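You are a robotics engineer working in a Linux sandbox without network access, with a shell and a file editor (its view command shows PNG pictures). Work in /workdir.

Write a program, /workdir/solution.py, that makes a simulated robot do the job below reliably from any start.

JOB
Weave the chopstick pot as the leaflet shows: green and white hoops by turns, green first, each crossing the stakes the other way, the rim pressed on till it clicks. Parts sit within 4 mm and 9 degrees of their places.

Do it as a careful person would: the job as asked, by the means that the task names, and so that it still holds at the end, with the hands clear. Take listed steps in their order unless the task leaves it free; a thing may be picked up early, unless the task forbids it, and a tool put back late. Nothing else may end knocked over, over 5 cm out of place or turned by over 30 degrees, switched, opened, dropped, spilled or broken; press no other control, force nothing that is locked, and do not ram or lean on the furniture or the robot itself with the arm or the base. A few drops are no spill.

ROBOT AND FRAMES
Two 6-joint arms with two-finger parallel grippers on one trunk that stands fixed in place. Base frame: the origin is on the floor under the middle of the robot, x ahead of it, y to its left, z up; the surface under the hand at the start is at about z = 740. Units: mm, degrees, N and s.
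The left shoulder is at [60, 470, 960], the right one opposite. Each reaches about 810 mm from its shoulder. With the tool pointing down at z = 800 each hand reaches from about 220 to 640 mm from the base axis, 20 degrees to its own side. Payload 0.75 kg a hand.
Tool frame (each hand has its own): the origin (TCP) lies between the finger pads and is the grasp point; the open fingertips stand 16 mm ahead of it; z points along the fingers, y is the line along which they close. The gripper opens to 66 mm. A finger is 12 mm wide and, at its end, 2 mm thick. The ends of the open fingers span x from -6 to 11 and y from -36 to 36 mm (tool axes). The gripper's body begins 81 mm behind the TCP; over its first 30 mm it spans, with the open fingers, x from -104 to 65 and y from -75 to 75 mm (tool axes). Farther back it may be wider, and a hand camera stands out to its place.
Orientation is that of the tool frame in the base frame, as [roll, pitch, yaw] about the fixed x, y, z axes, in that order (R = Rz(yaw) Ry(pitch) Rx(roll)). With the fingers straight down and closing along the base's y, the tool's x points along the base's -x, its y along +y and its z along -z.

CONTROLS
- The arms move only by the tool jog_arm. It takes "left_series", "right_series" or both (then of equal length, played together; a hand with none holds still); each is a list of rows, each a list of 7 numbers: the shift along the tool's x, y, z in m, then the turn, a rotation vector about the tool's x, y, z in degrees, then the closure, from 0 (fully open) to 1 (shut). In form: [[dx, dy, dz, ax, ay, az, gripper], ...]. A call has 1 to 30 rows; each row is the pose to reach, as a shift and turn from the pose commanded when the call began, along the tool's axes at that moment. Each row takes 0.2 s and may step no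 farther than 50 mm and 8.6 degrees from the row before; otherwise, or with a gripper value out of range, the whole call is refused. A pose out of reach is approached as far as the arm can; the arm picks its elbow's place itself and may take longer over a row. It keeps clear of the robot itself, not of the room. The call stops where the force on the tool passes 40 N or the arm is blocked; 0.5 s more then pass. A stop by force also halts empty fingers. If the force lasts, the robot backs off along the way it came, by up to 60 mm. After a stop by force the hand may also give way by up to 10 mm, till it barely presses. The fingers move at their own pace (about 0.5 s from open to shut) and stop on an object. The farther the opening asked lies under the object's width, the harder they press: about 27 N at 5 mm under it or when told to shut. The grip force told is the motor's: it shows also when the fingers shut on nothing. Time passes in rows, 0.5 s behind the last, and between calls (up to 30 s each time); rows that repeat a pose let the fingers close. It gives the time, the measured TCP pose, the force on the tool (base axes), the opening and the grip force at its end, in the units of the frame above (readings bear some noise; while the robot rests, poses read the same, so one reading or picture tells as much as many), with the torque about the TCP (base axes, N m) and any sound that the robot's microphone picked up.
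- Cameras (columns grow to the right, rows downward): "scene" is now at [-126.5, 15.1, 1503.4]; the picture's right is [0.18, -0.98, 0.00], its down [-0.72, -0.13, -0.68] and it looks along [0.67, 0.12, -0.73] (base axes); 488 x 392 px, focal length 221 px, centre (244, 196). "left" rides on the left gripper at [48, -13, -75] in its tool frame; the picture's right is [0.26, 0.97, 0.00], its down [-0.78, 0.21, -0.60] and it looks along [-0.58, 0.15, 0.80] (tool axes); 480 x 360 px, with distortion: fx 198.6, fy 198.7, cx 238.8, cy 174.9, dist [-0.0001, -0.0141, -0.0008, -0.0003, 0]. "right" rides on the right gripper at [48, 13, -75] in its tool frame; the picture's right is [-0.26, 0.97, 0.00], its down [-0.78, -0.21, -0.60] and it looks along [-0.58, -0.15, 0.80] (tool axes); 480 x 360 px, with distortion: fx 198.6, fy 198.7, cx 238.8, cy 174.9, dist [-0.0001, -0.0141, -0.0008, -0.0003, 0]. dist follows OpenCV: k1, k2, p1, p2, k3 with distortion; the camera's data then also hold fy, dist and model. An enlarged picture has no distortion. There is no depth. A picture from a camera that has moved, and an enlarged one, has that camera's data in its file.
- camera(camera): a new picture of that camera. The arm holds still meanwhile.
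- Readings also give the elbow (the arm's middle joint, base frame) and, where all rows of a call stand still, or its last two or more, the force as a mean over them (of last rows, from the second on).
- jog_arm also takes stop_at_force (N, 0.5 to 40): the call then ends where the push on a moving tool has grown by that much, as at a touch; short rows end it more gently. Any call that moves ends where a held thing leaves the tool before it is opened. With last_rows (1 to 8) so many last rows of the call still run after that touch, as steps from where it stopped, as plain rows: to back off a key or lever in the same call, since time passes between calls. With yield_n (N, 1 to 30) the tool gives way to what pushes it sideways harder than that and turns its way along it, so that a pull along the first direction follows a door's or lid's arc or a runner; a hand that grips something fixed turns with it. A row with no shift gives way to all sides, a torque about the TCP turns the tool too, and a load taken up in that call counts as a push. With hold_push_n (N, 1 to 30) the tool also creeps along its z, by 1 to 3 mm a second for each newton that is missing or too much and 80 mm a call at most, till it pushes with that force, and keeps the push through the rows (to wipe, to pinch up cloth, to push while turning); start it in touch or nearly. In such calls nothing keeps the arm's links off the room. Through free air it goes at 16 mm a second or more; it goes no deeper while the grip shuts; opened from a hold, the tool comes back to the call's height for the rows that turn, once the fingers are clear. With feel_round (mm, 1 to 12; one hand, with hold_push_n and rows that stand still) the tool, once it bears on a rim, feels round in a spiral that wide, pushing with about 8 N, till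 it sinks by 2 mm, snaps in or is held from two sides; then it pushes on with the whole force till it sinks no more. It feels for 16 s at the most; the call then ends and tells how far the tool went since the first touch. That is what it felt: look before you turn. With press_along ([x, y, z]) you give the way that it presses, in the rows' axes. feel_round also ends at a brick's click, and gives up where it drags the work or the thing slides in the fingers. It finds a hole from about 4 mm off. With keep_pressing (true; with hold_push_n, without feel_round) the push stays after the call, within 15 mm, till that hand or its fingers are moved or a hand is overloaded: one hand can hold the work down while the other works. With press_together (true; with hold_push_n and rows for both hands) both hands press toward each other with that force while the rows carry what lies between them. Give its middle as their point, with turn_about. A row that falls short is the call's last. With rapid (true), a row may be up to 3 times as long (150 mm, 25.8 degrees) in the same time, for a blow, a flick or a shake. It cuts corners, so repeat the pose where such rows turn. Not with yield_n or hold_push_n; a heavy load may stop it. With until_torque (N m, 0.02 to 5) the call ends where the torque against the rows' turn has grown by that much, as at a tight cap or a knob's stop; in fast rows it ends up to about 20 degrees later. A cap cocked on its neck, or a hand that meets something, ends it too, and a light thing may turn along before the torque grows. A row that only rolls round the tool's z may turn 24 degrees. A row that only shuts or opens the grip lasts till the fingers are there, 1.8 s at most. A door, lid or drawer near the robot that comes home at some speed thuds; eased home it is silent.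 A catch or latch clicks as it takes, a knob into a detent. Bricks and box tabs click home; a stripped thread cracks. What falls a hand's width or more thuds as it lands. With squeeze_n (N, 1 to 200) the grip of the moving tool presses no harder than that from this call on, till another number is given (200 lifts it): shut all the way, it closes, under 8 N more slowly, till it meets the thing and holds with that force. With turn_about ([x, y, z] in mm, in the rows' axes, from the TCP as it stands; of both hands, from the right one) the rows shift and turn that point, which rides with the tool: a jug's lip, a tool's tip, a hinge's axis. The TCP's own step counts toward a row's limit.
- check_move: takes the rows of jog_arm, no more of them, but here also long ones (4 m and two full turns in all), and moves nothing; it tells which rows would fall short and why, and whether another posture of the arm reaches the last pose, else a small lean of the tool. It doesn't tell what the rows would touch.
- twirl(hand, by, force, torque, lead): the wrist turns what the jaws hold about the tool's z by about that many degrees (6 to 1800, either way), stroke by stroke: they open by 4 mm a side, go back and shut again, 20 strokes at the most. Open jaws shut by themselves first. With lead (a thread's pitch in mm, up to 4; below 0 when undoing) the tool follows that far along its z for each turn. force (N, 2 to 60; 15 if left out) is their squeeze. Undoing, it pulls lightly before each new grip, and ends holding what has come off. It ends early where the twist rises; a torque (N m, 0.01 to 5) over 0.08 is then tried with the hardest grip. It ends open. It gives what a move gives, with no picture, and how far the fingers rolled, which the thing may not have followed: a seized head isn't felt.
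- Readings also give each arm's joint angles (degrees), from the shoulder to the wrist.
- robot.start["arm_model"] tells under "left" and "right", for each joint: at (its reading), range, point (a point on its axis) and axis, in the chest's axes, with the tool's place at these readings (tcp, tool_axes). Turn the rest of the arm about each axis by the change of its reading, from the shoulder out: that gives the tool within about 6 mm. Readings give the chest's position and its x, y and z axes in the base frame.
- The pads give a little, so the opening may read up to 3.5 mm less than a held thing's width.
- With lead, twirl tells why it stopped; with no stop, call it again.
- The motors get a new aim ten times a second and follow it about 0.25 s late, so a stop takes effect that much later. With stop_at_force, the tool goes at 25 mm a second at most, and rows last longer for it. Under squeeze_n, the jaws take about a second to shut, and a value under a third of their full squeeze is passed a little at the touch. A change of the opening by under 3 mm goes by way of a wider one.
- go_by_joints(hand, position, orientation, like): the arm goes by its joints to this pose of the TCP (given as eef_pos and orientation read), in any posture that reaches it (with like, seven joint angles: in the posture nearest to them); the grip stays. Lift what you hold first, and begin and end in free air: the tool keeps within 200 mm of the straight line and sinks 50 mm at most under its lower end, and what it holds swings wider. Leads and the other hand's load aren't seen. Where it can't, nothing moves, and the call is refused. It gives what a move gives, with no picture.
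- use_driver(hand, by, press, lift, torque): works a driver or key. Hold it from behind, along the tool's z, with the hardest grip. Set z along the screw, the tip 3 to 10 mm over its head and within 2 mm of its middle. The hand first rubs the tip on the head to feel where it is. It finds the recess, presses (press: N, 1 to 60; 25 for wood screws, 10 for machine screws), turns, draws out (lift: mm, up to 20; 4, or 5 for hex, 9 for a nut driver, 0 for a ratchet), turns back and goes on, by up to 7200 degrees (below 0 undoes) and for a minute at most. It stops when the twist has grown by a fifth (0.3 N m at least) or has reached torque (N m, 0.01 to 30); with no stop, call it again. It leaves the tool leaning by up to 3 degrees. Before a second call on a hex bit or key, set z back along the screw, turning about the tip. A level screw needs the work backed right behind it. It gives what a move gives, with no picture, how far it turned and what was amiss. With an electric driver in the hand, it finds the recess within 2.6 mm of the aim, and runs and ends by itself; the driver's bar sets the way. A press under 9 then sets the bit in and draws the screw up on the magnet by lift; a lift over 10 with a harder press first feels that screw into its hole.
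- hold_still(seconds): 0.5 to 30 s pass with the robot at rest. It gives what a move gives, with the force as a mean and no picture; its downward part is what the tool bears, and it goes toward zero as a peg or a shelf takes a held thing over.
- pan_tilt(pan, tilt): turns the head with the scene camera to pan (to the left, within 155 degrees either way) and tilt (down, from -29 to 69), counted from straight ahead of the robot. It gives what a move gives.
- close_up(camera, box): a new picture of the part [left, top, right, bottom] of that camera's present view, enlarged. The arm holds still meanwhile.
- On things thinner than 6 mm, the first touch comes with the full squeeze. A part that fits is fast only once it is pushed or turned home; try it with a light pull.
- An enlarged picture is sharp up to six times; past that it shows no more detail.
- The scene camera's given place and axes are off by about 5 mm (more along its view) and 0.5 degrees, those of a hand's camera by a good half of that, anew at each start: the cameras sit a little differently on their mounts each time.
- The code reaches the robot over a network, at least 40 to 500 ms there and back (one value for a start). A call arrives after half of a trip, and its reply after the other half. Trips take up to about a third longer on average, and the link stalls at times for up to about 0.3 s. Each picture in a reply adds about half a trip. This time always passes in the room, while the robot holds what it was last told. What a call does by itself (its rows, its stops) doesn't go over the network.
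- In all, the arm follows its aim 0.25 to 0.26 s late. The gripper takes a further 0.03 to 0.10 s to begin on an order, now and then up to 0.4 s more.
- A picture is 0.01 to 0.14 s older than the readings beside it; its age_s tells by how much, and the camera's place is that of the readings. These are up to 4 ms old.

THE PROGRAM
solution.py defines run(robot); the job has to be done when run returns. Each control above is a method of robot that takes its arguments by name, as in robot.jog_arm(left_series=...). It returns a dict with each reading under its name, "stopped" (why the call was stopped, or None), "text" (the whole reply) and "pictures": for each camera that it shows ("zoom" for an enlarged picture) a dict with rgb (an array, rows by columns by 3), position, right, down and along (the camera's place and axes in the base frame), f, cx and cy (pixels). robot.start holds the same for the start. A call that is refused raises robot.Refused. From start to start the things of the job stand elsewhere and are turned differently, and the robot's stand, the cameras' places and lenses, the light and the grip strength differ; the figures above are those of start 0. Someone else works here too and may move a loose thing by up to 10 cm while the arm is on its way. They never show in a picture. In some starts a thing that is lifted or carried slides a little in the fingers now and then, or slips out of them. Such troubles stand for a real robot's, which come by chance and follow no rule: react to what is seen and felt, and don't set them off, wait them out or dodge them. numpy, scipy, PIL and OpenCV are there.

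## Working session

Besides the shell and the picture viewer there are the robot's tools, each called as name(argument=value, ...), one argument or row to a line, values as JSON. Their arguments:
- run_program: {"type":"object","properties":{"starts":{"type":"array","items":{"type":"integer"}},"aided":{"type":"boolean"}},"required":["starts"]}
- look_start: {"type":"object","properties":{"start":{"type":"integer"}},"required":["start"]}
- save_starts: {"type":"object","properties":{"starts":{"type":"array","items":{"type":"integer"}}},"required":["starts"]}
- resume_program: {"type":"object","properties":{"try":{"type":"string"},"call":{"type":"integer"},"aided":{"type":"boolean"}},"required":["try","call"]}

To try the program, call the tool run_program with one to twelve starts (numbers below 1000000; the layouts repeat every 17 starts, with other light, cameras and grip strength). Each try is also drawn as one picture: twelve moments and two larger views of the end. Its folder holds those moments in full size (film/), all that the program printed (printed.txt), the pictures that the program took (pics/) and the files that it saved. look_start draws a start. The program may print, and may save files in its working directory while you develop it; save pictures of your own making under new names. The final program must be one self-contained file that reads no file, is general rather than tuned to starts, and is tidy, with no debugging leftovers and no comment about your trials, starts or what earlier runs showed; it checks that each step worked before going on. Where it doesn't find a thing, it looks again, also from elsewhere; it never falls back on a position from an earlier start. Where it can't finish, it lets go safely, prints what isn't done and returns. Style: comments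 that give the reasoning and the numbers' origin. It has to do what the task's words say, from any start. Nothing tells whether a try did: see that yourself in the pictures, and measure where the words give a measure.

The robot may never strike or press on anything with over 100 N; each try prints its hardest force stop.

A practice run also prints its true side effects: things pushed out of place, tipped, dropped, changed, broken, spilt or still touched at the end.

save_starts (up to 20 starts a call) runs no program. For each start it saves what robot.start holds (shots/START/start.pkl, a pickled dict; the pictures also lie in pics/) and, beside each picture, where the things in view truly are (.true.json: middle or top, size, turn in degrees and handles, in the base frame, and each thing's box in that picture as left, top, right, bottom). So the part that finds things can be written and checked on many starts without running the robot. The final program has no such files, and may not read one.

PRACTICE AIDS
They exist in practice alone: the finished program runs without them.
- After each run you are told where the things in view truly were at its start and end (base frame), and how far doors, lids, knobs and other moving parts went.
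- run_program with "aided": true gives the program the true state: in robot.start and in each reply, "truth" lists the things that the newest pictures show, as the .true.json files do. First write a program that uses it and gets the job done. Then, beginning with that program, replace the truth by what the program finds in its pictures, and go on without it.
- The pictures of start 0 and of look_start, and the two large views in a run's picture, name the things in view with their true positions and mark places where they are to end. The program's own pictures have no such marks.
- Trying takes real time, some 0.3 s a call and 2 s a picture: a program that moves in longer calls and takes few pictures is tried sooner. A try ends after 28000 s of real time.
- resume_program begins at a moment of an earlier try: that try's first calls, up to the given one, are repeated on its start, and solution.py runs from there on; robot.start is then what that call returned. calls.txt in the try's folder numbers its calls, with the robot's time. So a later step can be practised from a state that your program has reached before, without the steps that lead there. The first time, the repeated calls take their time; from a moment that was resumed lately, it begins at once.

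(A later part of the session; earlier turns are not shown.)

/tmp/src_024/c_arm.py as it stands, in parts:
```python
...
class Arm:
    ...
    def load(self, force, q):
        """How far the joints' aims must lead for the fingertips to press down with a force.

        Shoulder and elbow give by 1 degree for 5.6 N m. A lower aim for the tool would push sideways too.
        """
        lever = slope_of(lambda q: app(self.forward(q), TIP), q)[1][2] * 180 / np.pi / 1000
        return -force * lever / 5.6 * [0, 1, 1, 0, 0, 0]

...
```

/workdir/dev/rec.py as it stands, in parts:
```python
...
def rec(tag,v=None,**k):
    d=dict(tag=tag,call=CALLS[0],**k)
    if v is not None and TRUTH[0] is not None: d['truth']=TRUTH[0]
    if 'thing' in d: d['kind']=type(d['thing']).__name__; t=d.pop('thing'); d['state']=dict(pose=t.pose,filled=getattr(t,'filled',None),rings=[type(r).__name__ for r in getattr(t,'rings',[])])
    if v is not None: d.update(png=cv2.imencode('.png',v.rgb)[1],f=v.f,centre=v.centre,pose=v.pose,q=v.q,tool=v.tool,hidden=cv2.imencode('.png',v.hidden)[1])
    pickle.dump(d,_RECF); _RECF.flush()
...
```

```bash
cd /workdir; cat src/c_arm.py
```

```text
# ---------------------------------------------------------------- arms

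# Links, from robot.start["arm_model"]: shoulder to elbow, elbow to wrist, wrist to TCP.
UPPER, FORE, HAND = 305.9, 300., 199.8
# The middle of the fingertips. This and the finger's shape are from the hand cameras' pictures.
TIP = np.array([3., 0, 16])
# Their corner on the camera's side, which touches first when the hand leans out.
HEEL = np.array([7.9, 0, 16])
# A finger: corners (x, y from its pad outward, z) of the wedge and of the knuckle behind it.
FINGER = [np.array([[x, y, z] for xs, ys, z in part for x in xs for y in ys], float) for part in (
    [((-3, 9), (-.5, 4), 17), ((-25, 19), (-.5, 25), -34)],
    [((-40, 19), (0, 25), -34), ((-45, 28), (5, 27), -43), ((-45, 28), (5, 30), -62)])]
# The edges of its outline: the back, the end and the lower side.
FINGER_EDGES = np.vstack([line([7.9, 3.3, 16], [13.7, 15.1, -12], 14), line([-1.65, .35, 16], [7.9, .35, 16], 12),
                          line([-11.6, 3, -12], [-1.65, .35, 16], 14)])
# Corners of the gripper's body, from the task's figures, and of its camera.
BODY = np.array([[x, side * y, z] for x, y, z in ((-104, 75, -81), (65, 75, -81), (80, 35, -56)) for side in (-1, 1)], float)
TABLE = 740
# x and z of the front edge of the robot's own deck, from check_move.
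DECK = 160, 890
SHOULDER = np.eye(6)[1]


def clearance(T, opening, points):
    """How far the hand at pose T stays off these points, and its body off the table and the robot's own deck."""
    x, y, z = app(inv(T), points).T
    half = opening / 2
    behind, ahead, aside = (np.interp(z, [-81, -80, -56, -55, -35, -34, 17], sizes) for sizes in (
        [104, 45, 45, 45, 45, 25, 3], [80, 80, 80, 28, 28, 19, 9], [75, *[half + 30] * 4, half + 25, half + 4]))
    body = app(T, BODY)
    return min(np.max([-behind - x, x - ahead, abs(y) - aside, z - 17], 0).min(), body[:, 2].min() - TABLE,
               np.maximum(body[:, 0] - DECK[0], body[:, 2] - DECK[1]).min())


class Arm:
    """One arm with its camera, made to go where it is told to within a millimetre.

    Joints are counted as waist, shoulder, elbow, roll, wrist and spin. Two things stand
    between a command and the tool. Friction leaves each joint behind its aim by an amount
    that depends on the way it last moved (lag); the aims are led by that much. And the
    readings are off by some degrees (errors); pictures of level things show by how much.
    """

    def __init__(self, robot, name):
        self.robot, self.name = robot, name
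        self.side = 1 if name == 'left' else -1
        self.shoulder = np.array([60, 470 * self.side, 960.])
        # The camera's told place and the told pose differ by up to a millimetre; skew makes them agree.
        self.heard, self.skew = '', np.zeros(6)
        self.read(robot.start)
        self.aim, self.closure = self.forward(self.q), 0.
        first = View(robot.start['pictures'][name])
        self.lens = first.f, first.centre
        self.mount = self.told_mount = inv(self.aim) @ first.pose
        # Reading minus aim after moving up (first row) and down; refined with every move.
        self.lag = np.array([[-.15, -.2, 0, -.15, -.2, -.3], [.15, 2., .85, .15, .1, .3]])
        # The six joints' errors, and x, y and yaw of the thing in view; the task tells of 2 to 6 degrees.
        self.errors, self.doubt = np.zeros(9), np.diag([1.5, 1.5, 1.5, 3, 3, 3, 0, 0, 0]) ** 2
        self.keep_errors()
        # What the fingers hold, its pose in the tool's frame, and the opening that lets it go.
        self.held = self.hold = self.release = None

    # ---- kinematics

    def forward(self, q):
        upper = rot([0, 0, q[0]]) @ rot([0, q[1], 0])
        fore = upper @ rot([0, q[2], 0])
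        tool = fore @ rot([0, 0, q[3]]) @ rot([0, q[4], 0]) @ rot([0, 0, q[5]])
        return pose(self.shoulder + UPPER * upper[:, 2] + FORE * fore[:, 2] + HAND * tool[:, 2], tool)

    def wrist(self, T):
        return T[:3, 3] - HAND * T[:3, 2] - self.shoulder

    def backward(self, T):
        """Joints for a pose; one out of reach gives the stretched arm."""
        w = self.wrist(T)
        d = np.clip(norm(w), 50, UPPER + FORE - .01)
        shoulder = np.degrees(np.arctan2(norm(w[:2]), w[2])
                              - np.arccos((UPPER ** 2 + d * d - FORE ** 2) / (2 * UPPER * d)))
        elbow = np.degrees(np.arccos((d * d - UPPER ** 2 - FORE ** 2) / (2 * UPPER * FORE)))
        rest = (rot([0, 0, heading(w)]) @ rot([0, shoulder + elbow, 0])).T @ T[:3, :3]
        return np.r_[heading(w), shoulder, elbow, Rotation.from_matrix(rest).as_euler('ZYZ', degrees=True)]

    def joints(self, T):
        return self.backward(T) - self.errors[:6]

    @property
    def tool(self):
        return self.forward(self.q + self.errors[:6])

    @property
    def cruise(self):
        """Height of the TCP on its way: the fingertips and what they hold clear the stakes by 20 mm."""
        return 1062 if isinstance(self.held, Stake) else 955

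    def reaches(self, T, spare=10):
        """Whether a pose is within reach, with a bend left in the elbow and room in the joints.

        The shoulder's range ends at 81 degrees (its reading counts 11 less), and the aims lead by up to 3.
        """
        q, w = self.joints(T), self.wrist(T)
        return (norm(w[:2]) > 150 and norm(w) < UPPER + FORE - spare
                and q[1] < 78 and abs(q[3]) < 80 and 12 < q[4] < 120 and abs(q[5]) < 160)

    def within(self, T):
        """The pose, drawn toward the shoulder as far as it takes to be in reach."""
        w = self.wrist(T)
        over = norm(w[:2]) - np.sqrt((UPPER + FORE - 10) ** 2 - w[2] ** 2)
        return pose(max(over, 0) * way(heading(-w))) @ T

    def distance(self, T):
        return norm(T[:2, 3] - self.shoulder[:2])

    def bearing(self, T):
        """Direction from a place toward the shoulder: the tool's yaw with no spin."""
        return heading(self.shoulder[:2] - T[:2, 3])

    # ---- seeing

    def camera(self, q, errors):
        return self.forward(q + errors[:6]) @ self.mount

    def vantage(self, T, distance, turn=0, lean=5):
        """The steepest pose from which the camera sees a place in front of the fingers."""
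        sight = self.mount[:3, 3] + distance * unit(np.array([-.22, 0, 1]))
        turned = [down(self.bearing(T), a) @ rot([0, 0, turn]) for a in range(lean, -50, -5)]
        poses = [pose(T[:3, 3] - R @ sight, R) for R in turned]
        poses = [raised(X, max(0, self.cruise - X[2, 3])) for X in poses]
        return next((X for X in poses if self.reaches(X, 15)), self.within(poses[len(poses) // 2]))

    def look(self, points, fingers=False):
        """The closest enlargement that shows these points; the fingers are left out of it."""
        f, centre = self.lens
        c = app(inv(self.camera(self.q, self.errors)), np.reshape(points, (-1, 3)))
        size = np.array([480, 360])
        uv = np.clip(centre + f * c[:, :2] / np.maximum(c[:, 2:], 1), 0, size)
        half = size * np.clip((np.ptp(uv, axis=0) / size).max(), 1 / 6, .99) / 2
        middle = np.clip((uv.min(0) + uv.max(0)) / 2, half, size - half)
        reply = self.robot.close_up(camera=self.name, box=np.r_[middle - half, middle + half].tolist())
        view = View(reply['pictures']['zoom'])
        # A hand that bears on something may have crept on since the last reading.
        view.q = self.backward(view.pose @ inv(self.told_mount))
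        self.skew, self.q = self.skew + (view.q - self.q) * self.settled, view.q
        view.pose, view.tool = self.camera(self.q, self.errors), self.tool
        return view if fingers else view.behind(app(view.tool, (part + [0, self.opening / 2, 0]) * [1, side, 1])
                                                for side in (-1, 1) for part in FINGER)

    def find_mount(self):
        """The camera sits some millimetres off its told place; the fingers show by how much."""
        one = FINGER_EDGES + [0, self.opening / 2, 0, 0, 0, 0]
        marks = np.vstack([one, one * [1, -1, 1, -1, 1, -1]])
        view = self.look(app(self.tool, marks[:, :3] * [1.5, 1.2, 1]), fingers=True)
        model = [(view, lambda T, view: marks, np.array([0, 1., 0, 0]))]
        rough = scan(model, [view.tool @ pose([0, 0, z]) for z in range(-8, 9, 2)], nudges((9, .8), (9, .8)), .6)
        seen = fit(model, rough, (4, 4, 4, .05, .05, .1))
        rec('mount', view, T=seen.pose, m=marks); log('mount', self.name, six(inv(view.tool) @ seen.pose), seen.share)  #D
        if seen.share > .7:
            self.mount = inv(seen.pose) @ view.tool @ self.mount
        return seen.share > .7

    def calibrate(self, view, seen, height, again=False):
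        """Refines the errors (Kalman filter) from a level thing of known height.

        The errors change a little with posture, so each new thing starts from the base ones;
        again tells that it is the thing last seen, and hasn't moved. Returns its new pose.
        """
        relative = inv(view.pose) @ seen.pose
        if not again:
            self.errors = self.base[0].copy()
            T = self.camera(view.q, self.errors) @ relative
            self.errors[6:] = *T[:2, 3], heading(T[:3, 0])
            self.doubt = self.base[1] + np.diag([.2] * 6 + [300, 300, 100]) ** 2

        def gaps(x):
            return six(inv(level(x[6:], height, x[8])) @ self.camera(view.q, x) @ relative)

        # What constant errors leave unexplained between near postures: .5 mm and .25 degrees.
        x, noise = self.errors, seen.doubt + np.diag([.5, .5, .5, .25, .25, .25]) ** 2
        for _ in range(2):
            gap, slopes = slope_of(gaps, x)
            gain = self.doubt @ slopes.T @ np.linalg.inv(slopes @ self.doubt @ slopes.T + noise)
            x = self.errors - gain @ (gap + slopes @ (self.errors - x))
        self.errors, self.doubt = x, self.doubt - gain @ slopes @ self.doubt
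        return self.camera(view.q, x) @ relative

    def keep_errors(self):
        self.base = self.errors, np.pad(self.doubt[:6, :6], (0, 3))

    # ---- moving

    def read(self, reply):
        R = Rotation.from_euler('xyz', reply[self.name + '_orientation'], degrees=True).as_matrix()
        self.q, self.settled = self.backward(pose(reply[self.name + '_eef_pos'], R)) + self.skew, False
        self.force = np.array(reply[self.name + '_contact_force'])
        self.opening = reply[self.name + '_gripper_width']
        self.heard += reply.get('heard') or ''
        self.reply = reply

    def rise(self):
        """Goes up by the one control that takes a pose outright; from then on the aim is known."""
        self.aim = self.within(raised(self.forward(self.q), max(5, 1025 - self.tool[2, 3])))
        angles = Rotation.from_matrix(self.aim[:3, :3]).as_euler('xyz', degrees=True)
        self.read(self.robot.go_by_joints(hand=self.name, position=self.aim[:3, 3].tolist(), orientation=angles.tolist(),
                                          like=list(self.reply[self.name + '_joint angles'])))
        log('rise', self.name, self.q - self.backward(self.aim))  #D

    def recover(self):
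        """Gets clear of the table, and sure of the aim again, which a stop leaves in doubt."""
        self.move(self.tool, *self.lane(self.tool, max(1020, self.cruise)), step=15, free=False)
        self.rise()

    def send(self, aims):
        """Plays joint aims as rows of jog_arm. Returns whether it ran to the end."""
        poses, last = [], self.backward(self.aim)
        for q in aims:
            step = six(inv(self.forward(last)) @ self.forward(q))
            count = int(max(norm(step[:3]) / 46, norm(step[3:]) / 8)) + 1
            poses += [self.forward(last + (q - last) * (i + 1) / count) for i in range(count)]
            last = q
        for i in range(0, len(poses), 30):
            rows = [[*(six(inv(self.aim) @ T) * ([.001] * 3 + [1] * 3)).tolist(), self.closure]
                    for T in poses[i:i + 30]]
            self.read(self.robot.jog_arm(**{self.name + '_series': rows}))
            self.aim = poses[i:i + 30][-1]
            note(self)  #D
            if self.reply['stopped'] or 'out of reach' in self.reply['text']:
                self.aim = self.forward(self.q)
                if self.held and 'left the tool' in self.reply['text']:
                    raise Slip(f'the {self.held.name} has slipped from the fingers')
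                return False
        return True

    def follow(self, path, free=True):
        """Goes through joint readings, leading each joint by its lag.

        In free air it learns the lag, and a stop is a trouble.
        """
        path = np.array([self.q, *path])
        sense = np.sign(np.diff(path, axis=0)) * (np.ptp(path, axis=0) > .03)
        lead = sense * (self.lag[1] - self.lag[0]) / 2 - self.lag.mean(0)
        done = self.send([path[0] + lead[0], *(path[1:] + lead), path[-1] + lead[-1]])
        if free:
            if not done:
                raise Trouble(f'the {self.name} arm was stopped: {self.reply["stopped"]}')
            rec('mv', kind='move', aim=path[-1] + lead[-1], q=self.q, sense=sense[-1], target=path[-1], arm=self.name)  #D
            miss = np.clip(self.q - path[-1], -1, 1)
            self.lag += miss * np.where(sense[-1] > 0, [[.4], [.2]], [[.2], [.4]]) * abs(sense[-1])

    def between(self, A, B, step):
        """Joint readings along the straight way from A to B, easing in and out."""
        first, last = self.joints(A), self.joints(B)
        count = int(1.3 * max(norm(B[:3, 3] - A[:3, 3]) / step, norm(last - first) / 7)) + 1
        path = []
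        for t in np.arange(1, count + 1) / count:
            t = .5 * t + .25 - .25 * np.cos(np.pi * t)
            z = unit(A[:3, 2] * (1 - t) + B[:3, 2] * t)
            x = unit(np.cross([0, 1, 0], z))
            wrist = self.shoulder + self.wrist(A) * (1 - t) + self.wrist(B) * t
            q = self.joints(pose(wrist + HAND * z, np.c_[x, np.cross(z, x), z]))
            path.append(np.r_[q[:5], first[5] * (1 - t) + last[5] * t])
        return path

    def move(self, *poses, step=35, free=True):
        poses = [self.tool, *poses]
        self.follow([q for A, B in zip(poses, poses[1:]) for q in self.between(A, B, step)], free)

    def lane(self, T, height):
        """The way from a pose up to a height."""
        rise = height - T[2, 3]
        return [self.within(raised(T, rise * t)) for t in (.4, 1) if rise > 5]

    def travel(self, T):
        """Up, across and down, so that nothing on the table is in the way."""
        self.move(*self.lane(self.tool, self.cruise), *self.lane(T, self.cruise)[::-1], T)

    def park(self):
        self.travel(pose([330, 470 * self.side, max(1020, self.cruise)], down(180)))

    def swing(self, point, depth):
        """Where a point (base frame) gets as the shoulder alone lowers it by depth, and the joints' change."""
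        arm = point - self.shoulder
        reach = norm(arm[:2])
        return point + depth * np.r_[arm[:2] * arm[2] / reach ** 2, -1], SHOULDER * np.degrees(depth / reach)

    def miss(self, T, point):
        """Where a point (tool frame) would land if it sank now, and its height; both from where pose T has it."""
        now, goal = app(self.tool, point), app(T, point)
        return (self.swing(now, now[2] - goal[2])[0] - goal)[:2], now[2] - goal[2]

    def trim(self, T, point=TIP, near=1.2, height=0, tries=5):
        """Brings a point (tool frame) to where pose T has it, or to where it can sink there from that height.

        On small steps the joints stick and then jump by 3 mm. A dying wobble leaves each in the middle
        of its play instead, with a scatter of .6 mm; the shoulder comes from above, as it will go on.
        Returns whether it got within near.
        """
        target = self.joints(T) - self.swing(app(T, point), height)[1]
        for _ in range(tries):
            sag, play = self.lag.mean(0), (self.lag[1] - self.lag[0]) / 2
            wobble = np.array([(play + size) * sense for size, sense in zip(
                (.5, .4, .3, .2, .1, 0, 0, 0), (-1, 1, -1, 1, -1, 1, 0, 0))])
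            wobble[:, 1] = play[1] * np.array([-1, -1, -1, 1, 1, 1, 1, 1]) - [.9, .9, .9, .9, .45, 0, 0, 0]
            if not self.send(target - sag + wobble):
                raise Trouble(f'the {self.name} arm was stopped: {self.reply["stopped"]}')
            self.lag, self.settled = self.lag + .5 * np.clip(self.q - target, -1, 1), True
            aside, above = self.miss(T, point)
            log('      trim', aside, above - height, self.q - target); rec('mv', kind='trim', aim=target - sag, q=self.q, arm=self.name)  #D
            if norm(aside) < near and abs(above - height) < 2:
                return True
        return False

    def sink(self, point, depth):
        """Lowers a point (tool frame) by the shoulder alone, which strays least from its way."""
        change = self.swing(app(self.tool, point), depth)[1]
        aim = self.backward(self.aim)
        aim[1] = self.q[1] - self.lag[0, 1]
        self.send([aim + change * t for t in [*np.linspace(0, 1, int(depth / 3.5) + 2)[1:], 1]])

    def load(self, force, q):
        """How far the joints' aims must lead for the fingertips to press down with a force.

        Shoulder and elbow give by 1 degree for 5.6 N m. A lower aim for the tool would push sideways too.
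        """
        lever = slope_of(lambda q: app(self.forward(q), TIP), q)[1][2] * 180 / np.pi / 1000
        return -force * lever / 5.6 * [0, 1, 1, 0, 0, 0]

    def press(self, force):
        self.follow([self.q + self.load(force, self.q) * t for t in (.3, .6, 1, 1.001, 1.002)], free=False)

    def touch(self, T, force):
        """Sets the fingertips down from 10 mm above a pose, and presses with a force."""
        self.move(raised(T, 10), step=12)
        self.trim(raised(T, 10), near=1.5)
        self.move(raised(T, -2), step=4, free=False)
        self.press(force)

    def set_jaws(self, opening):
        """The opening that the jaws take during the next move."""
        self.closure = float(np.clip(1 - opening / 66, 0, 1))

    def grip(self, opening):
        self.set_jaws(opening)
        self.send([self.q - self.lag.mean(0)] * 4)
```

```bash
cd /workdir; cat src/d_parts.py; cat dev/tail.py dev/dbg.py dev/rec.py
```

```text
# ---------------------------------------------------------------- the parts
# Sizes were measured in close pictures of the parts. A pose is that of the middle of the top.

def rays(*radii):
    return np.stack([circle(r, 0, 20)[:, :2] for r in radii], 1)


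def grip_at(hold, depth, turn, lean, roll=0):
    """The tool's pose with its fingertips depth below a hold, closing along the hold's y.

    It leans about its closing axis, and rolls so that the fingers point toward the hold's y.
    """
    return hold @ pose([0, 0, -depth], rot([roll, 0, 0]) @ down(turn, lean)) @ pose(-TIP)


class Stake:
    """Thin along x, blunt at its lower end, and pointed over its top 8 mm."""
    # Empty jaws read 0; on a stake they read 1 mm or more.
    name, length, least_opening = 'stake', 151, .5
    end = np.array([0., 0, -length])
    shape = Shape([box(1.25, 5.5, -length), box(1.25, 5.5, -8), box(.4, 2, 0)], spacing=1)
    # Bamboo is yellower than the foot, the table and the hoops, whatever the shade.
    tone = np.array([-1, 2.2, -1, -1.5])
    # (grip, opening): by its faces, or else by its edges, which lets the hand lean along the rack.
    # Deeper or wider, the fingers would push the stakes next to it.
    grips = ([(grip_at(spin(90), 20, turn, lean), 10) for turn in (0, 180) for lean in (0, -9, 9, -18, 18)]
             + [(grip_at(np.eye(4), 20, turn, lean), 18) for turn in (0, 180) for lean in (-16, -20, -24)])

    def __init__(self, slot):
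        self.slot = slot

    @classmethod
    def part(cls, low, high):
        def marks_of(T, view):
            marks = cls.shape.outline(T, view)
            return marks[(marks[:, 2] >= low) & (marks[:, 2] <= high)]
        return marks_of

    @classmethod
    def measure_top(cls, view, T):
        model = [(view, cls.part(-40, 0), cls.tone)]
        starts = [scan(model, [raised(T, dz)], nudges((7, .7), (7, .7)), .6) for dz in (0, -3, 3)]
        return best_of(fit(model, T, (3, 3, 1.5, 1, 1.5, 3), (6, 4, 3, 2, 2)) for T in starts)

    def measure_held(self, arm, others):
        """The pads fix it in all but its swing about the closing axis, so only that is sought far."""
        views = [arm.look(app(arm.tool @ arm.hold, points)).behind(others)
                 for points in ([*box(20, 20, -self.length), [0, 0, -35]], self.end + [0, 0, 8])]
        T = views[0].tool @ arm.hold
        model = [(view, self.part(-self.length, -25), self.tone) for view in views]
        swing = abs(arm.hold[1, :2]) > .7
        T = scan(model, [T], nudges(None, None, None, *[(8, .25) if free else (1.5, .15) for free in swing]), .4)
        seen = fit(model, T, (*np.where(swing, .7, 1.2), .5, *np.where(swing, 3, .7), 1), (6, 4, 3, 2, 2))
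        rec('held', views[0], T=seen.pose, kind='Stake', share=seen.share); rec('end', views[1], T=seen.pose, kind='Stake')  #D
        return seen._replace(pose=inv(views[0].tool) @ seen.pose)

    def pieces(self):
        return [self.shape.corners]


class Thing:
    """Something on the table.

    top: the height of its top. period: the turn after which it looks the same. tone and rise:
    how, and by how much, it stands out from the red-brown table. For spokes, slack and
    headings, see View.search.
    """
    slack, headings, turns, least_share, least_shown = 3, (0,), (0,), .6, .3

    def __init__(self):
        # Its pose, and the errors with which each arm last saw it.
        self.pose, self.errors = None, {}

    @property
    def hue(self):
        return self.tone

    def model(self, view, T=None):
        """What to fit; given a rough pose, without what is hidden there."""
        return [(view, self.shape.outline, self.tone)]

    def measure(self, view, T):
        """Its sighting, from a pose that is right to within 7 mm across and 8 % in range."""
        starts = [pose((T[:3, 3] - view.place) * far) @ T @ spin(turn)
                  for far in (0, -.04, .04, -.08, .08) for turn in (0, -4, 4)]
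        rough = scan(self.model(view), starts, nudges((7, 1.4), (7, 1.4)), 1)
        # The search for edges begins 2.5 mm to each side.
        first = max(6, round(2.5 * view.f / norm(T[:3, 3] - view.place)))
        reaches = first, first, 6, 5, 4, 3, 2, 2, 1.5
        # With little of it in view, the scan may stray from a pose that was nearly right.
        return best_of([fit(self.model(view, rough), rough, (10, 10, 10, 4, 4, 5), reaches),
                        fit(self.model(view, T), T, (5, 5, 5, 1.5, 1.5, 3), (2 * first, 1.5 * first, *reaches))])

    def guesses(self, view, near, half):
        return [scan(self.model(view), [T @ spin(turn) for turn in self.turns], nudges((6, 2), (6, 2)), 1.5)
                for _, T in view.search(self, near[:3, 3], half)[:5]]

    def find(self, view, near, half):
        """Sightings of such things within half of a place, the nearest first."""
        found = [self.measure(view, T) for T in self.guesses(view, near, half)]
        found = [seen for seen in found if self.sure(seen) and seen.shown > self.least_shown]
        return sorted(found, key=lambda seen: apart(seen.pose, near))

    def sure(self, seen):
        """True outlines are found to two thirds or more, those of look-alikes to a half at most."""
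        return seen.share > self.least_share and abs(seen.pose[2, 3] - self.top) < 25 and tilt(seen.pose) < 12

    def level(self, T):
        """The nearest pose in which it lies on the table."""
        return level(T[:2, 3], self.top, heading(T[:3, 0]))

    def solid(self):
        """Points on it for the hand to keep clear of."""
        return app(self.pose, circle(self.radius, 0, 24))

    def room(self, points):
        """Distance from its edge, as seen from above."""
        return norm(points - self.pose[:2, 3]) - self.radius

    def around(self, margin):
        return app(self.pose, circle(self.radius + margin, 0, 12))


class Ring(Thing):
    """A hoop or the rim. The fingertips go bite deep down its wall; a hold's y points inward."""
    rolls = (0,)

    def grips(self, holds, lean):
        """(risk, tool on the ring, ring in the tool once the jaws have shut). A rolled hand may squeeze it out."""
        # The fingertips' lower corner stays 3 mm off the table.
        depth = min(self.bite, self.height - 3 - abs(lean) / 10)
        return [(abs(lean) / 2 + roll ** 2 / 10, grip_at(hold, depth - roll / 26, turn, lean, roll),
                 inv(grip_at(hold, depth, turn, lean)))
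                for hold in holds for turn in (0, 180) for roll in self.rolls if np.hypot(lean, roll) < 42]

    @property
    def opening(self):
        return self.wall + 15

    def pieces(self):
        corners = self.shape.corners.reshape(self.shape.rings, -1, 3)
        return [corners[:, [i - 1, i]].reshape(-1, 3) for i in range(corners.shape[1])]

    def measure_held(self, arm, others):
        view = arm.look(app(arm.tool @ arm.hold, np.vstack([circle(52, z, 12) for z in (5, -20)])))
        # It may have swung about the fingertips, mostly about the closing axis.
        tips = view.tool @ pose(TIP)
        starts = [bump(tips, [0, 0, 0, *turns]) @ pose(-TIP) @ arm.hold
                  for turns in itertools.product((0, -4, 4), (0, -5, 5, -10, 10, -15, 15), (0, -4, 4))]
        T = scan(self.model(view), starts, nudges((3, 1), (3, 1), (4, 2)), .7)
        # A thin wall's two edges are easily taken for one another, so nearby tilts are tried too.
        seen = best_of(fit(self.model(view), bump(tips, [0, 0, 0, x, y, 0]) @ inv(tips) @ T, (4, 4, 4, 6, 6, 6),
                           (8, 6, 4, 3, 2, 2, 1.5)) for x, y in ((0, 0), (4, 0), (-4, 0), (0, 4), (0, -4)))
        rec('held', view, T=seen.pose, kind=type(self).__name__, share=seen.share)  #D
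        # One that has been left on the table is seen as well, but below the fingertips.
        between = (inv(seen.pose) @ tips)[2, 3] < 0
        return seen._replace(pose=inv(view.tool) @ seen.pose, share=seen.share * between)


class Hoop(Ring):
    """Its x points at a flat that runs outside a stake."""
    radius, period, wall, height, pitch, hover = 43, 90, 1.4, 14.3, 15, 7
    # Its wall is too thin to show in the jaws' reading.
    bite, least_opening = 7, -np.inf
    top = TABLE + height
    shape = Shape([hoop_ring(.69, -height), hoop_ring(.69, 0), hoop_ring(-.69, 0), hoop_ring(-.69, -height)], True)
    spokes, slack, turns = rays(39, 57, 21), 6, range(0, 90, 5)
    # The slants lie between stakes; the flats don't, and serve only to move it on the table.
    holds = [spin(90 * k) @ level((35.6, 13.8 * s), 0, 90 + 48 * s) for k in range(4) for s in (-1, 1)]
    other_holds = [spin(90 * k) @ level((41.5, 0), 0, 90) for k in range(4)]
    # A rolled hand reaches farther; the pads then tip the thin wall up square to them.
    rolls = (0, 10, 18, 26, 34)


class Green(Hoop):
    name, tone, rise = 'green hoop', np.array([-1, .6, 0, 0]), .5


class White(Hoop):
    name, tone, rise = 'white hoop', np.array([-.6, 0, 1, -.5]), .55
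    # The tone is blind to shadows; from afar, plain blue shows its thin wall better.
    hue = np.array([0, 0, 1., 0])


class Rim(Ring):
    """It has a funnelled groove underneath, which takes the stakes at any turn."""
    name, tone, rise = 'rim', np.array([0, 1., -1, 0]), 1
    # It is poised higher than a hoop, as it hides the tips.
    radius, period, wall, height, hover = 44.25, 1, 12.5, 14, 16
    bite, least_opening = 11, 8
    # To drag it: (how far ahead of its middle, opening) that set both fingertips on its wall.
    touches = [(27, 50)]
    top = TABLE + height
    shape = Shape([circle(r, z) for r, z in ((44.25, -14), (44.25, -2), (42.25, 0),
                                              (33.75, 0), (31.75, -2), (31.75, -14))], True, 9)
    spokes = rays(38, 58, 19)
    holds, other_holds = [spin(a) @ level((38, 0), 0, 90) for a in range(0, 360, 20)], []


class Holder(Thing):
    """A block with eight slots for stakes, some of them filled."""

    def __init__(self, filled=()):
        super().__init__()
        self.filled = set(filled)

    def seat(self, k):
        """The pose of a stake in slot k."""
        return self.slots[k] @ pose([0, 0, Stake.length - self.depth])

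    def outline(self, T, view):
        return np.vstack([self.edge] + [moved(self.slots[k], self.mouth) for k in range(8) if k not in self.filled])

    def cover(self):
        """Solids that stand on it and hide a part of it."""
        return [np.vstack([app(self.slots[k], box(1.25, 5.5, 0)), app(self.seat(k), box(1.25 + self.sway, 5.5, 0))])
                for k in self.filled]

    def model(self, view, T=None):
        return [(view if T is None else view.behind(app(T, c) for c in self.cover()), self.outline, self.tone)]

    def solid(self):
        columns = [app(self.seat(k), box(1.25 + self.sway, 5.5, z))
                   for k in self.filled for z in np.linspace(self.depth - Stake.length, 0, 12)]
        return app(self.pose, np.vstack([self.edge[:, :3]] + columns))


class Rack(Holder):
    """Its slots are wide, so the tops of its stakes sway by 3 mm along the row."""
    name, tone, rise = 'rack', np.array([0, 1, -.5, 0]), .17
    # The leaflet's edge is as bright and straight, but not as yellow.
    hue = np.array([0, 1, -.85, 0])
    top, period, depth, sway = TABLE + 30, 180, 24, 3.5
    slots = [pose([28 * k - 98, 0, 0]) for k in range(8)]
    # As many marks on an end as on a side: only the ends tell where it is along its length.
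    corners = box(115, 22.1, 0)
    edge = np.vstack([line(a, b, 50) for a, b in zip(np.roll(corners, 1, 0), corners)])
    mouth = loop(box(1.85, 6.4, 0)[::-1], 3)
    spokes = np.array([[[x, 12 * s], [x, 38 * s]] for x in range(-105, 106, 30) for s in (-1, 1)]
                      + [[[108 * s, y], [132 * s, y]] for s in (-1, 1) for y in (-12, -4, 4, 12)])
    slack, headings, least_share = 4, range(0, 180, 5), .78

    def find(self, view, near, half):
        """It also fits one or two slots off, but less well."""
        found = super().find(view, near, half)
        return found and [best_of(found)]

    def room(self, points):
        return off_line(points, *app(self.pose, [[-100, 0, 0], [100, 0, 0]])[:, :2]) - 25

    def around(self, margin):
        return app(self.pose, box(115 + margin, 22 + margin, 0))


class Pot(Holder):
    """The foot, and what has been built on it."""
    name, tone, rise = 'foot', np.array([.5, .5, 0, 0]), .45
    top, radius, period, depth, sway = TABLE + 26, 50, 45, 22, .5
    tips = Stake.length - depth
    slots = [spin(45 * k) @ pose([38, 0, 0]) for k in range(8)]
    # The bevel round its top, and each slot's mouth and throat.
    edge = np.vstack([loop(circle(50, -2, 96), 9), loop(circle(48, 0, 96), 9)])
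    mouth = np.vstack([loop(box(2.37, 6.75, 0)[::-1], 2), loop(box(1.37, 5.75, -1.2)[::-1], 2)])
    spokes, turns, least_shown = np.vstack([rays(44, 66), rays(20, 66)]), range(0, 45, 3), .15
    # To drag it: (how far ahead of its middle, opening) that set both fingertips inside the slots.
    touches = [(10, 30), (25, 30)]

    def __init__(self):
        super().__init__()
        self.rings = []

    @property
    def least_share(self):
        """Single stakes lean by half a millimetre, and their shadows blur the foot's edge."""
        return .4 if self.filled else .6

    def place(self, n):
        """Where ring n ends; each hoop is turned by one stake against the one below."""
        return level((0, 0), Hoop.pitch * (n + 1), 45 * n)

    @property
    def last_place(self):
        return self.place(len(self.rings) - 1)

    def cover(self):
        rings = [app(self.place(n), ring.shape.corners) for n, ring in enumerate(self.rings)]
        return super().cover() + ([np.vstack(rings)] if rings else [])

    def stakes(self, T, view):
        """Their outlines above the hoops; along the shafts every third mark will do."""
        parts = [Stake.part(Hoop.pitch * len(self.rings) + 3 - self.tips, 0)(T @ self.seat(k), view) for k in self.filled]
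        return np.vstack([moved(self.seat(k), marks[(marks[:, 2] > -9) | (np.arange(len(marks)) % 3 == 0)])
                          for k, marks in zip(self.filled, parts)])

    def top_ring(self, T, view):
        return moved(self.last_place, self.rings[-1].shape.outline(T @ self.last_place, view))

    def upper(self, view, least):
        """The model of the stakes till the rim hides them, and of the top ring if there are at least so many."""
        model = [(view, self.stakes, Stake.tone)] if len(self.rings) < 9 else []
        return model + ([(view, self.top_ring, self.rings[-1].tone)] if len(self.rings) >= least else [])

    def model(self, view, T=None):
        """Once all stakes stand, it is they that matter. A hoop has play on them, so it counts only when they are short."""
        return super().model(view, T) + (self.upper(view, 8) if len(self.filled) == 8 else [])

    def guesses(self, view, near, half):
        """Stakes and hoops hide the foot from the quick search, so then every place is tried."""
        if not self.filled:
            return super().guesses(view, near, half)
        model = self.upper(view, 1) + ([] if self.rings else super().model(view))
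        T = scan(model, near @ nudges((half + 13, 27), (half + 13, 27)), nudges((12, 3), (12, 3)), 2)
        return [scan(model, [T @ spin(turn) for turn in range(-18, 19, 3)], nudges((6, 2), (6, 2)), 1.5)]

    def measure_hoop(self, view):
        """Sighting of the last hoop, sought only within the play that it has in its place."""
        model = self.rings[-1].model(view.behind(app(self.pose, stake) for stake in super().cover()))
        starts = [self.pose @ self.last_place @ spin(turn) for turn in (0, -2, 2)]
        seen = fit(model, scan(model, starts, nudges((2.4, .6), (2.4, .6), (2, 1)), .7), (1, 1, 1, 1, 1, 2), (6, 4, 3, 2, 2))
        rec('hoop', model[0][0], T=seen.pose, kind=type(self.rings[-1]).__name__, share=seen.share); log('    hoop', len(self.rings), six(inv(starts[0]) @ seen.pose), round(seen.share, 2))  #D
        return seen

    def around(self, margin):
        heights = (0, self.tips) if len(self.filled) == 8 else (0,)
        return app(self.pose, np.vstack([circle(self.radius + margin - z / 12, z, 12) for z in heights]))


_run=run
def run(robot):
    try: _run(robot)
    except Enough: pass
    except Exception: log(traceback.format_exc()); print(traceback.format_exc()[-600:])
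    print('calls',CALLS[0],'time',NOW[0])
import time, json, pickle
np.set_printoptions(precision=2, suppress=True, linewidth=200)
def draw(v,marks,k=2,col=(0,255,255),im=None):
    if im is None: im=cv2.resize(v.rgb,None,fx=k,fy=k,interpolation=cv2.INTER_CUBIC)
    if len(marks)==0: return im
    uv=v.pixel(marks[:,:3])
    for u,ok in zip(uv,v.shows(uv)):
        if np.isfinite(u).all() and abs(u).max()<5000: cv2.circle(im,tuple(int(a) for a in ((u+.5)*k-.5)*16),14,col if ok else (255,0,255),-1,cv2.LINE_AA,4)
    return im
def save(im,f='/tmp/m.png'): cv2.imwrite(f,np.ascontiguousarray(im[...,::-1]))
def tile(ims,cols):
    ims=list(ims); h=max(i.shape[0] for i in ims); w=max(i.shape[1] for i in ims)
    ims=[np.pad(i,((0,h-i.shape[0]),(0,w-i.shape[1]),(0,0))) for i in ims]; ims+=[ims[0]*0]*(-len(ims)%cols)
    return np.vstack([np.hstack(ims[i:i+cols]) for i in range(0,len(ims),cols)])
import os, traceback
REC=[]; TRUTH=[None]; CALLS=[0]; NOW=[0.]; STOP_AFTER=None; RESUME=None
_LOG=open('log.txt','w')
def log(*a):
    print('%4d %5.0f'%(CALLS[0],NOW[0]),*[round(float(x),2) if isinstance(x,(float,np.floating)) else x for x in a],file=_LOG,flush=True)
_RECF=open('rec.pk','wb')
def rec(tag,v=None,**k):
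    d=dict(tag=tag,call=CALLS[0],**k)
    if v is not None and TRUTH[0] is not None: d['truth']=TRUTH[0]
    if 'thing' in d: d['kind']=type(d['thing']).__name__; t=d.pop('thing'); d['state']=dict(pose=t.pose,filled=getattr(t,'filled',None),rings=[type(r).__name__ for r in getattr(t,'rings',[])])
    if v is not None: d.update(png=cv2.imencode('.png',v.rgb)[1],f=v.f,centre=v.centre,pose=v.pose,q=v.q,tool=v.tool,hidden=cv2.imencode('.png',v.hidden)[1])
    pickle.dump(d,_RECF); _RECF.flush()
def note(arm):
    r=arm.reply; extra={k:v for k,v in r.items() if 'sound' in k or 'hear' in k}
    lines=[l for l in r['text'].split('\n') if not l.startswith(('left_','right_','time_s','chest','head pan','left joints','right joints'))]
    if r['stopped'] or lines or extra: log('  !!',arm.name,r['stopped'],lines,extra)
class Counted:
    def __init__(s,robot): s._r=robot; s.start=robot.start; s.Refused=robot.Refused
    def __getattr__(s,n):
        f=getattr(s._r,n)
        def g(**k):
            r=f(**k); CALLS[0]+=1; TRUTH[0]=r.get('truth',TRUTH[0]); NOW[0]=r.get('time_s',NOW[0]); return r
        return g
def _pack(x,seen):
    if type(x).__name__=='Counted': return ('robot',)
    if type(x).__name__ in ('Job','Arm','Pot','Rack','Green','White','Rim','Stake'):
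        if id(x) in seen: return ('ref',id(x))
        seen.add(id(x)); return ('obj',id(x),type(x).__name__,{k:_pack(v,seen) for k,v in x.__dict__.items() if k!='reply'})
    if type(x) in (list,tuple): return ('seq',type(x).__name__,[_pack(v,seen) for v in x])
    return ('val',x)
def _unpack(p,robot,objs):
    if p[0]=='robot': return robot
    if p[0]=='ref': return objs[p[1]]
    if p[0]=='obj':
        o=objs[p[1]]=object.__new__(globals()[p[2]])
        for k,v in p[3].items(): setattr(o,k,_unpack(v,robot,objs))
        return o
    if p[0]=='seq': return {'list':list,'tuple':tuple}[p[1]](_unpack(v,robot,objs) for v in p[2])
    return p[1]
class Enough(Exception): pass
def checkpoint(job):
    os.makedirs('cp',exist_ok=True); pickle.dump(_pack(job,set()),open('cp/%d.pkl'%CALLS[0],'wb')); log('--- step')
    if TRUTH[0] is not None: pickle.dump(dict(tag='truth',call=CALLS[0],truth=TRUTH[0]),_RECF); _RECF.flush()
    if STOP_AFTER and STOP_AFTER(job): raise Enough
def make(robot):
    robot=Counted(robot)
    if robot.start['time_s']<1: return Job(robot)
    def when(r): return float([l for l in open('/workdir/runs/%s/calls.txt'%r[0]) if l.split()[0]==str(r[1])][0].split()[1])
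    r=min(RESUME,key=lambda r:abs(when(r)-robot.start['time_s']))
    CALLS[0]=r[1]; job=_unpack(pickle.load(open('/workdir/runs/%s/cp/%d.pkl'%r,'rb')),robot,{})
    for arm in job.arms: arm.reply=robot.start; arm.__dict__.setdefault('heard',''); arm.__dict__.setdefault('skew',np.zeros(6)); arm.__dict__.setdefault('settled',False)
    fresh=Job.__new__(Job); Arm_=globals()['Arm']; globals()['Arm']=lambda *a:None; fresh.__init__(None); globals()['Arm']=Arm_
    for k,v in fresh.__dict__.items(): job.__dict__.setdefault(k,v)
    log('resumed',r)
    return job
```

```bash
cd /workdir; ls runs | tail -14; cat dev/show.py; for r in runs/024_*; do echo "$r: $(grep -c TROUBLE $r/log.txt) $(grep TROUBLE $r/log.txt | cut -c1-90 | tr '\n' '|')"; done
```

```text
022_start9
023_start0
024_start0
024_start11
024_start14
024_start16
024_start18
024_start19
024_start21
024_start23
024_start27
024_start29
024_start30
024_start9
import sys,glob
def log(*a): pass
def rec(*a,**k): pass
def note(*a): pass
for f in ('a_geom','b_view','c_arm','d_parts','e_job'): exec(open(f'/workdir/src/{f}.py').read())
exec(open('/workdir/dev/dbg.py').read())
def load(run):
    out=[]; f=open((glob.glob(f'/workdir/runs/{run}/rec.pk')+glob.glob(f'/workdir/runs/{run}*/rec.pk'))[0],'rb')
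    try:
        while 1: out.append(pickle.load(f))
    except (EOFError,pickle.UnpicklingError): return out
def mk(d):
    R=d['pose'][:3,:3]; rgb=d['rgb'] if 'rgb' in d else cv2.imdecode(d['png'],-1)
    v=View(dict(rgb=rgb,f=d['f'],cx=d['centre'][0]+.5,cy=d['centre'][1]+.5,position=d['pose'][:3,3],right=R[:,0],down=R[:,1],along=R[:,2]))
    v.hidden=cv2.imdecode(d['hidden'],-1) if 'png' in d else np.unpackbits(d['hidden'])[:v.hidden.size].reshape(v.hidden.shape).copy(); v.q=d.get('q'); v.tool=d.get('tool'); return v
def thing_of(d):
    K=globals()[d['kind']]; t=K()
    if 'state' in d:
        t.pose=d['state']['pose']
        if d['state']['filled'] is not None: t.filled=d['state']['filled']
        if K is Pot: t.rings=[globals()[r]() for r in d['state']['rings']]
    return t
def label(im,t): cv2.putText(im,str(t),(4,16),0,.5,(255,255,0),1,cv2.LINE_AA); return im
def pic(d,k=1,marks=True):
    v=mk(d); im=cv2.resize(v.rgb,None,fx=k,fy=k,interpolation=cv2.INTER_CUBIC); T=d.get('T')
    if marks and T is not None:
        if 'm' in d: draw(v,moved(T,d['m']),k,im=im)
        elif d.get('kind')=='Stake': draw(v,moved(T,Stake.shape.outline(T,v)[::2]),k,im=im)
        elif 'kind' in d:
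            for vv,mo,_ in thing_of(d).model(v,T): draw(vv,moved(T,mo(T,vv)),k,im=im)
    return label(im,'%s %s %s %.2f'%(d['call'],d['tag'],d.get('kind',''),d.get('share',0)))
if __name__=='__main__' and len(sys.argv)>2:
    R=load(sys.argv[1]); sel=eval('lambda d,c,t,k:'+sys.argv[2]); a=sys.argv[3:]+[None]*3
    ds=[d for d in R if sel(d,d['call'],d['tag'],d.get('kind'))]; print(len(ds))
    save(tile([pic(d,float(a[1] or 1),a[2]!='0') for d in ds[:16]],int(a[0] or 4)))
runs/024_start0: 0 
runs/024_start11: 5  405   843 TROUBLE the left arm does not reach as planned| 485  1030 TROUBLE no way to lay the white hoop down| 686  1499 TROUBLE the white hoop is not where it was| 733  1619 TROUBLE the left arm does not reach as planned| 818  1793 TROUBLE the rim does not go over the stakes|
runs/024_start14: 3  442  1052 TROUBLE the white hoop is not where it was| 452  1095 TROUBLE the left arm does not reach as planned| 478  1180 TROUBLE the left arm does not reach as planned|
runs/024_start16: 1  601  1279 TROUBLE the left arm does not reach as planned|
runs/024_start18: 4  425   865 TROUBLE the left arm does not reach as planned| 739  1580 TROUBLE the white hoop is not where it was| 748  1612 TROUBLE the left arm does not reach as planned| 807  1745 TROUBLE the rim is not in the fingers|
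runs/024_start19: 4  445   994 TROUBLE the left arm does not reach as planned| 756  1778 TROUBLE the right arm does not reach as planned| 771  1812 TROUBLE the rim is not in the fingers| 844  1980 TROUBLE the rim cannot be brought over its place|
runs/024_start21: 2  474  1096 TROUBLE the left arm does not reach as planned| 548  1276 TROUBLE the left arm does not reach as planned|
runs/024_start23: 1   53   164 TROUBLE the foot is not where it was|
runs/024_start27: 10  566  1111 TROUBLE the white hoop is not where it was| 574  1129 TROUBLE the white hoop is nowhere near its old place| 888  1760 TROUBLE the rim has not clicked| 949  1864 TROUBLE the rim has not clicked|1010  1968 TROUBLE the rim has not clicked|1070  2071 TROUBLE the rim has not clicked|1132  2178 TROUBLE the rim has not clicked|1195  2287 TROUBLE the rim has not clicked|1260  2400 TROUBLE the rim has not clicked|1320  2504 TROUBLE the rim has not clicked|
runs/024_start29: 1  712  1448 TROUBLE the left arm does not reach as planned|
runs/024_start30: 1  550  1118 TROUBLE the left arm does not reach as planned|
runs/024_start9: 3  368   780 TROUBLE the left arm does not reach as planned| 394   860 TROUBLE the left arm does not reach as planned| 557  1271 TROUBLE the left arm does not reach as planned|
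```

```bash
cd /workdir; cat > /tmp/woven.py <<'EOF'
import pickle,glob,sys,cv2,numpy as np
ims=[]
for r in sorted(glob.glob('/workdir/runs/%s_*'%sys.argv[1])):
    f=open(r+'/rec.pk','rb'); w=[]
    while True:
        try: d=pickle.load(f)
        except EOFError: break
        if d['tag']=='woven': w.append(d)
    for d in w[:1]:
        im=cv2.imdecode(d['png'],1); cv2.putText(im,r.split('_')[-1],(5,20),0,.7,(255,255,255),2); ims.append(im)
ims+= [ims[0]*0]*(-len(ims)%4)
cv2.imwrite('/tmp/m.png',np.vstack([np.hstack(ims[i:i+4]) for i in range(0,len(ims),4)]))
EOF
python3 /tmp/woven.py 024
```

```text
(no output)
```

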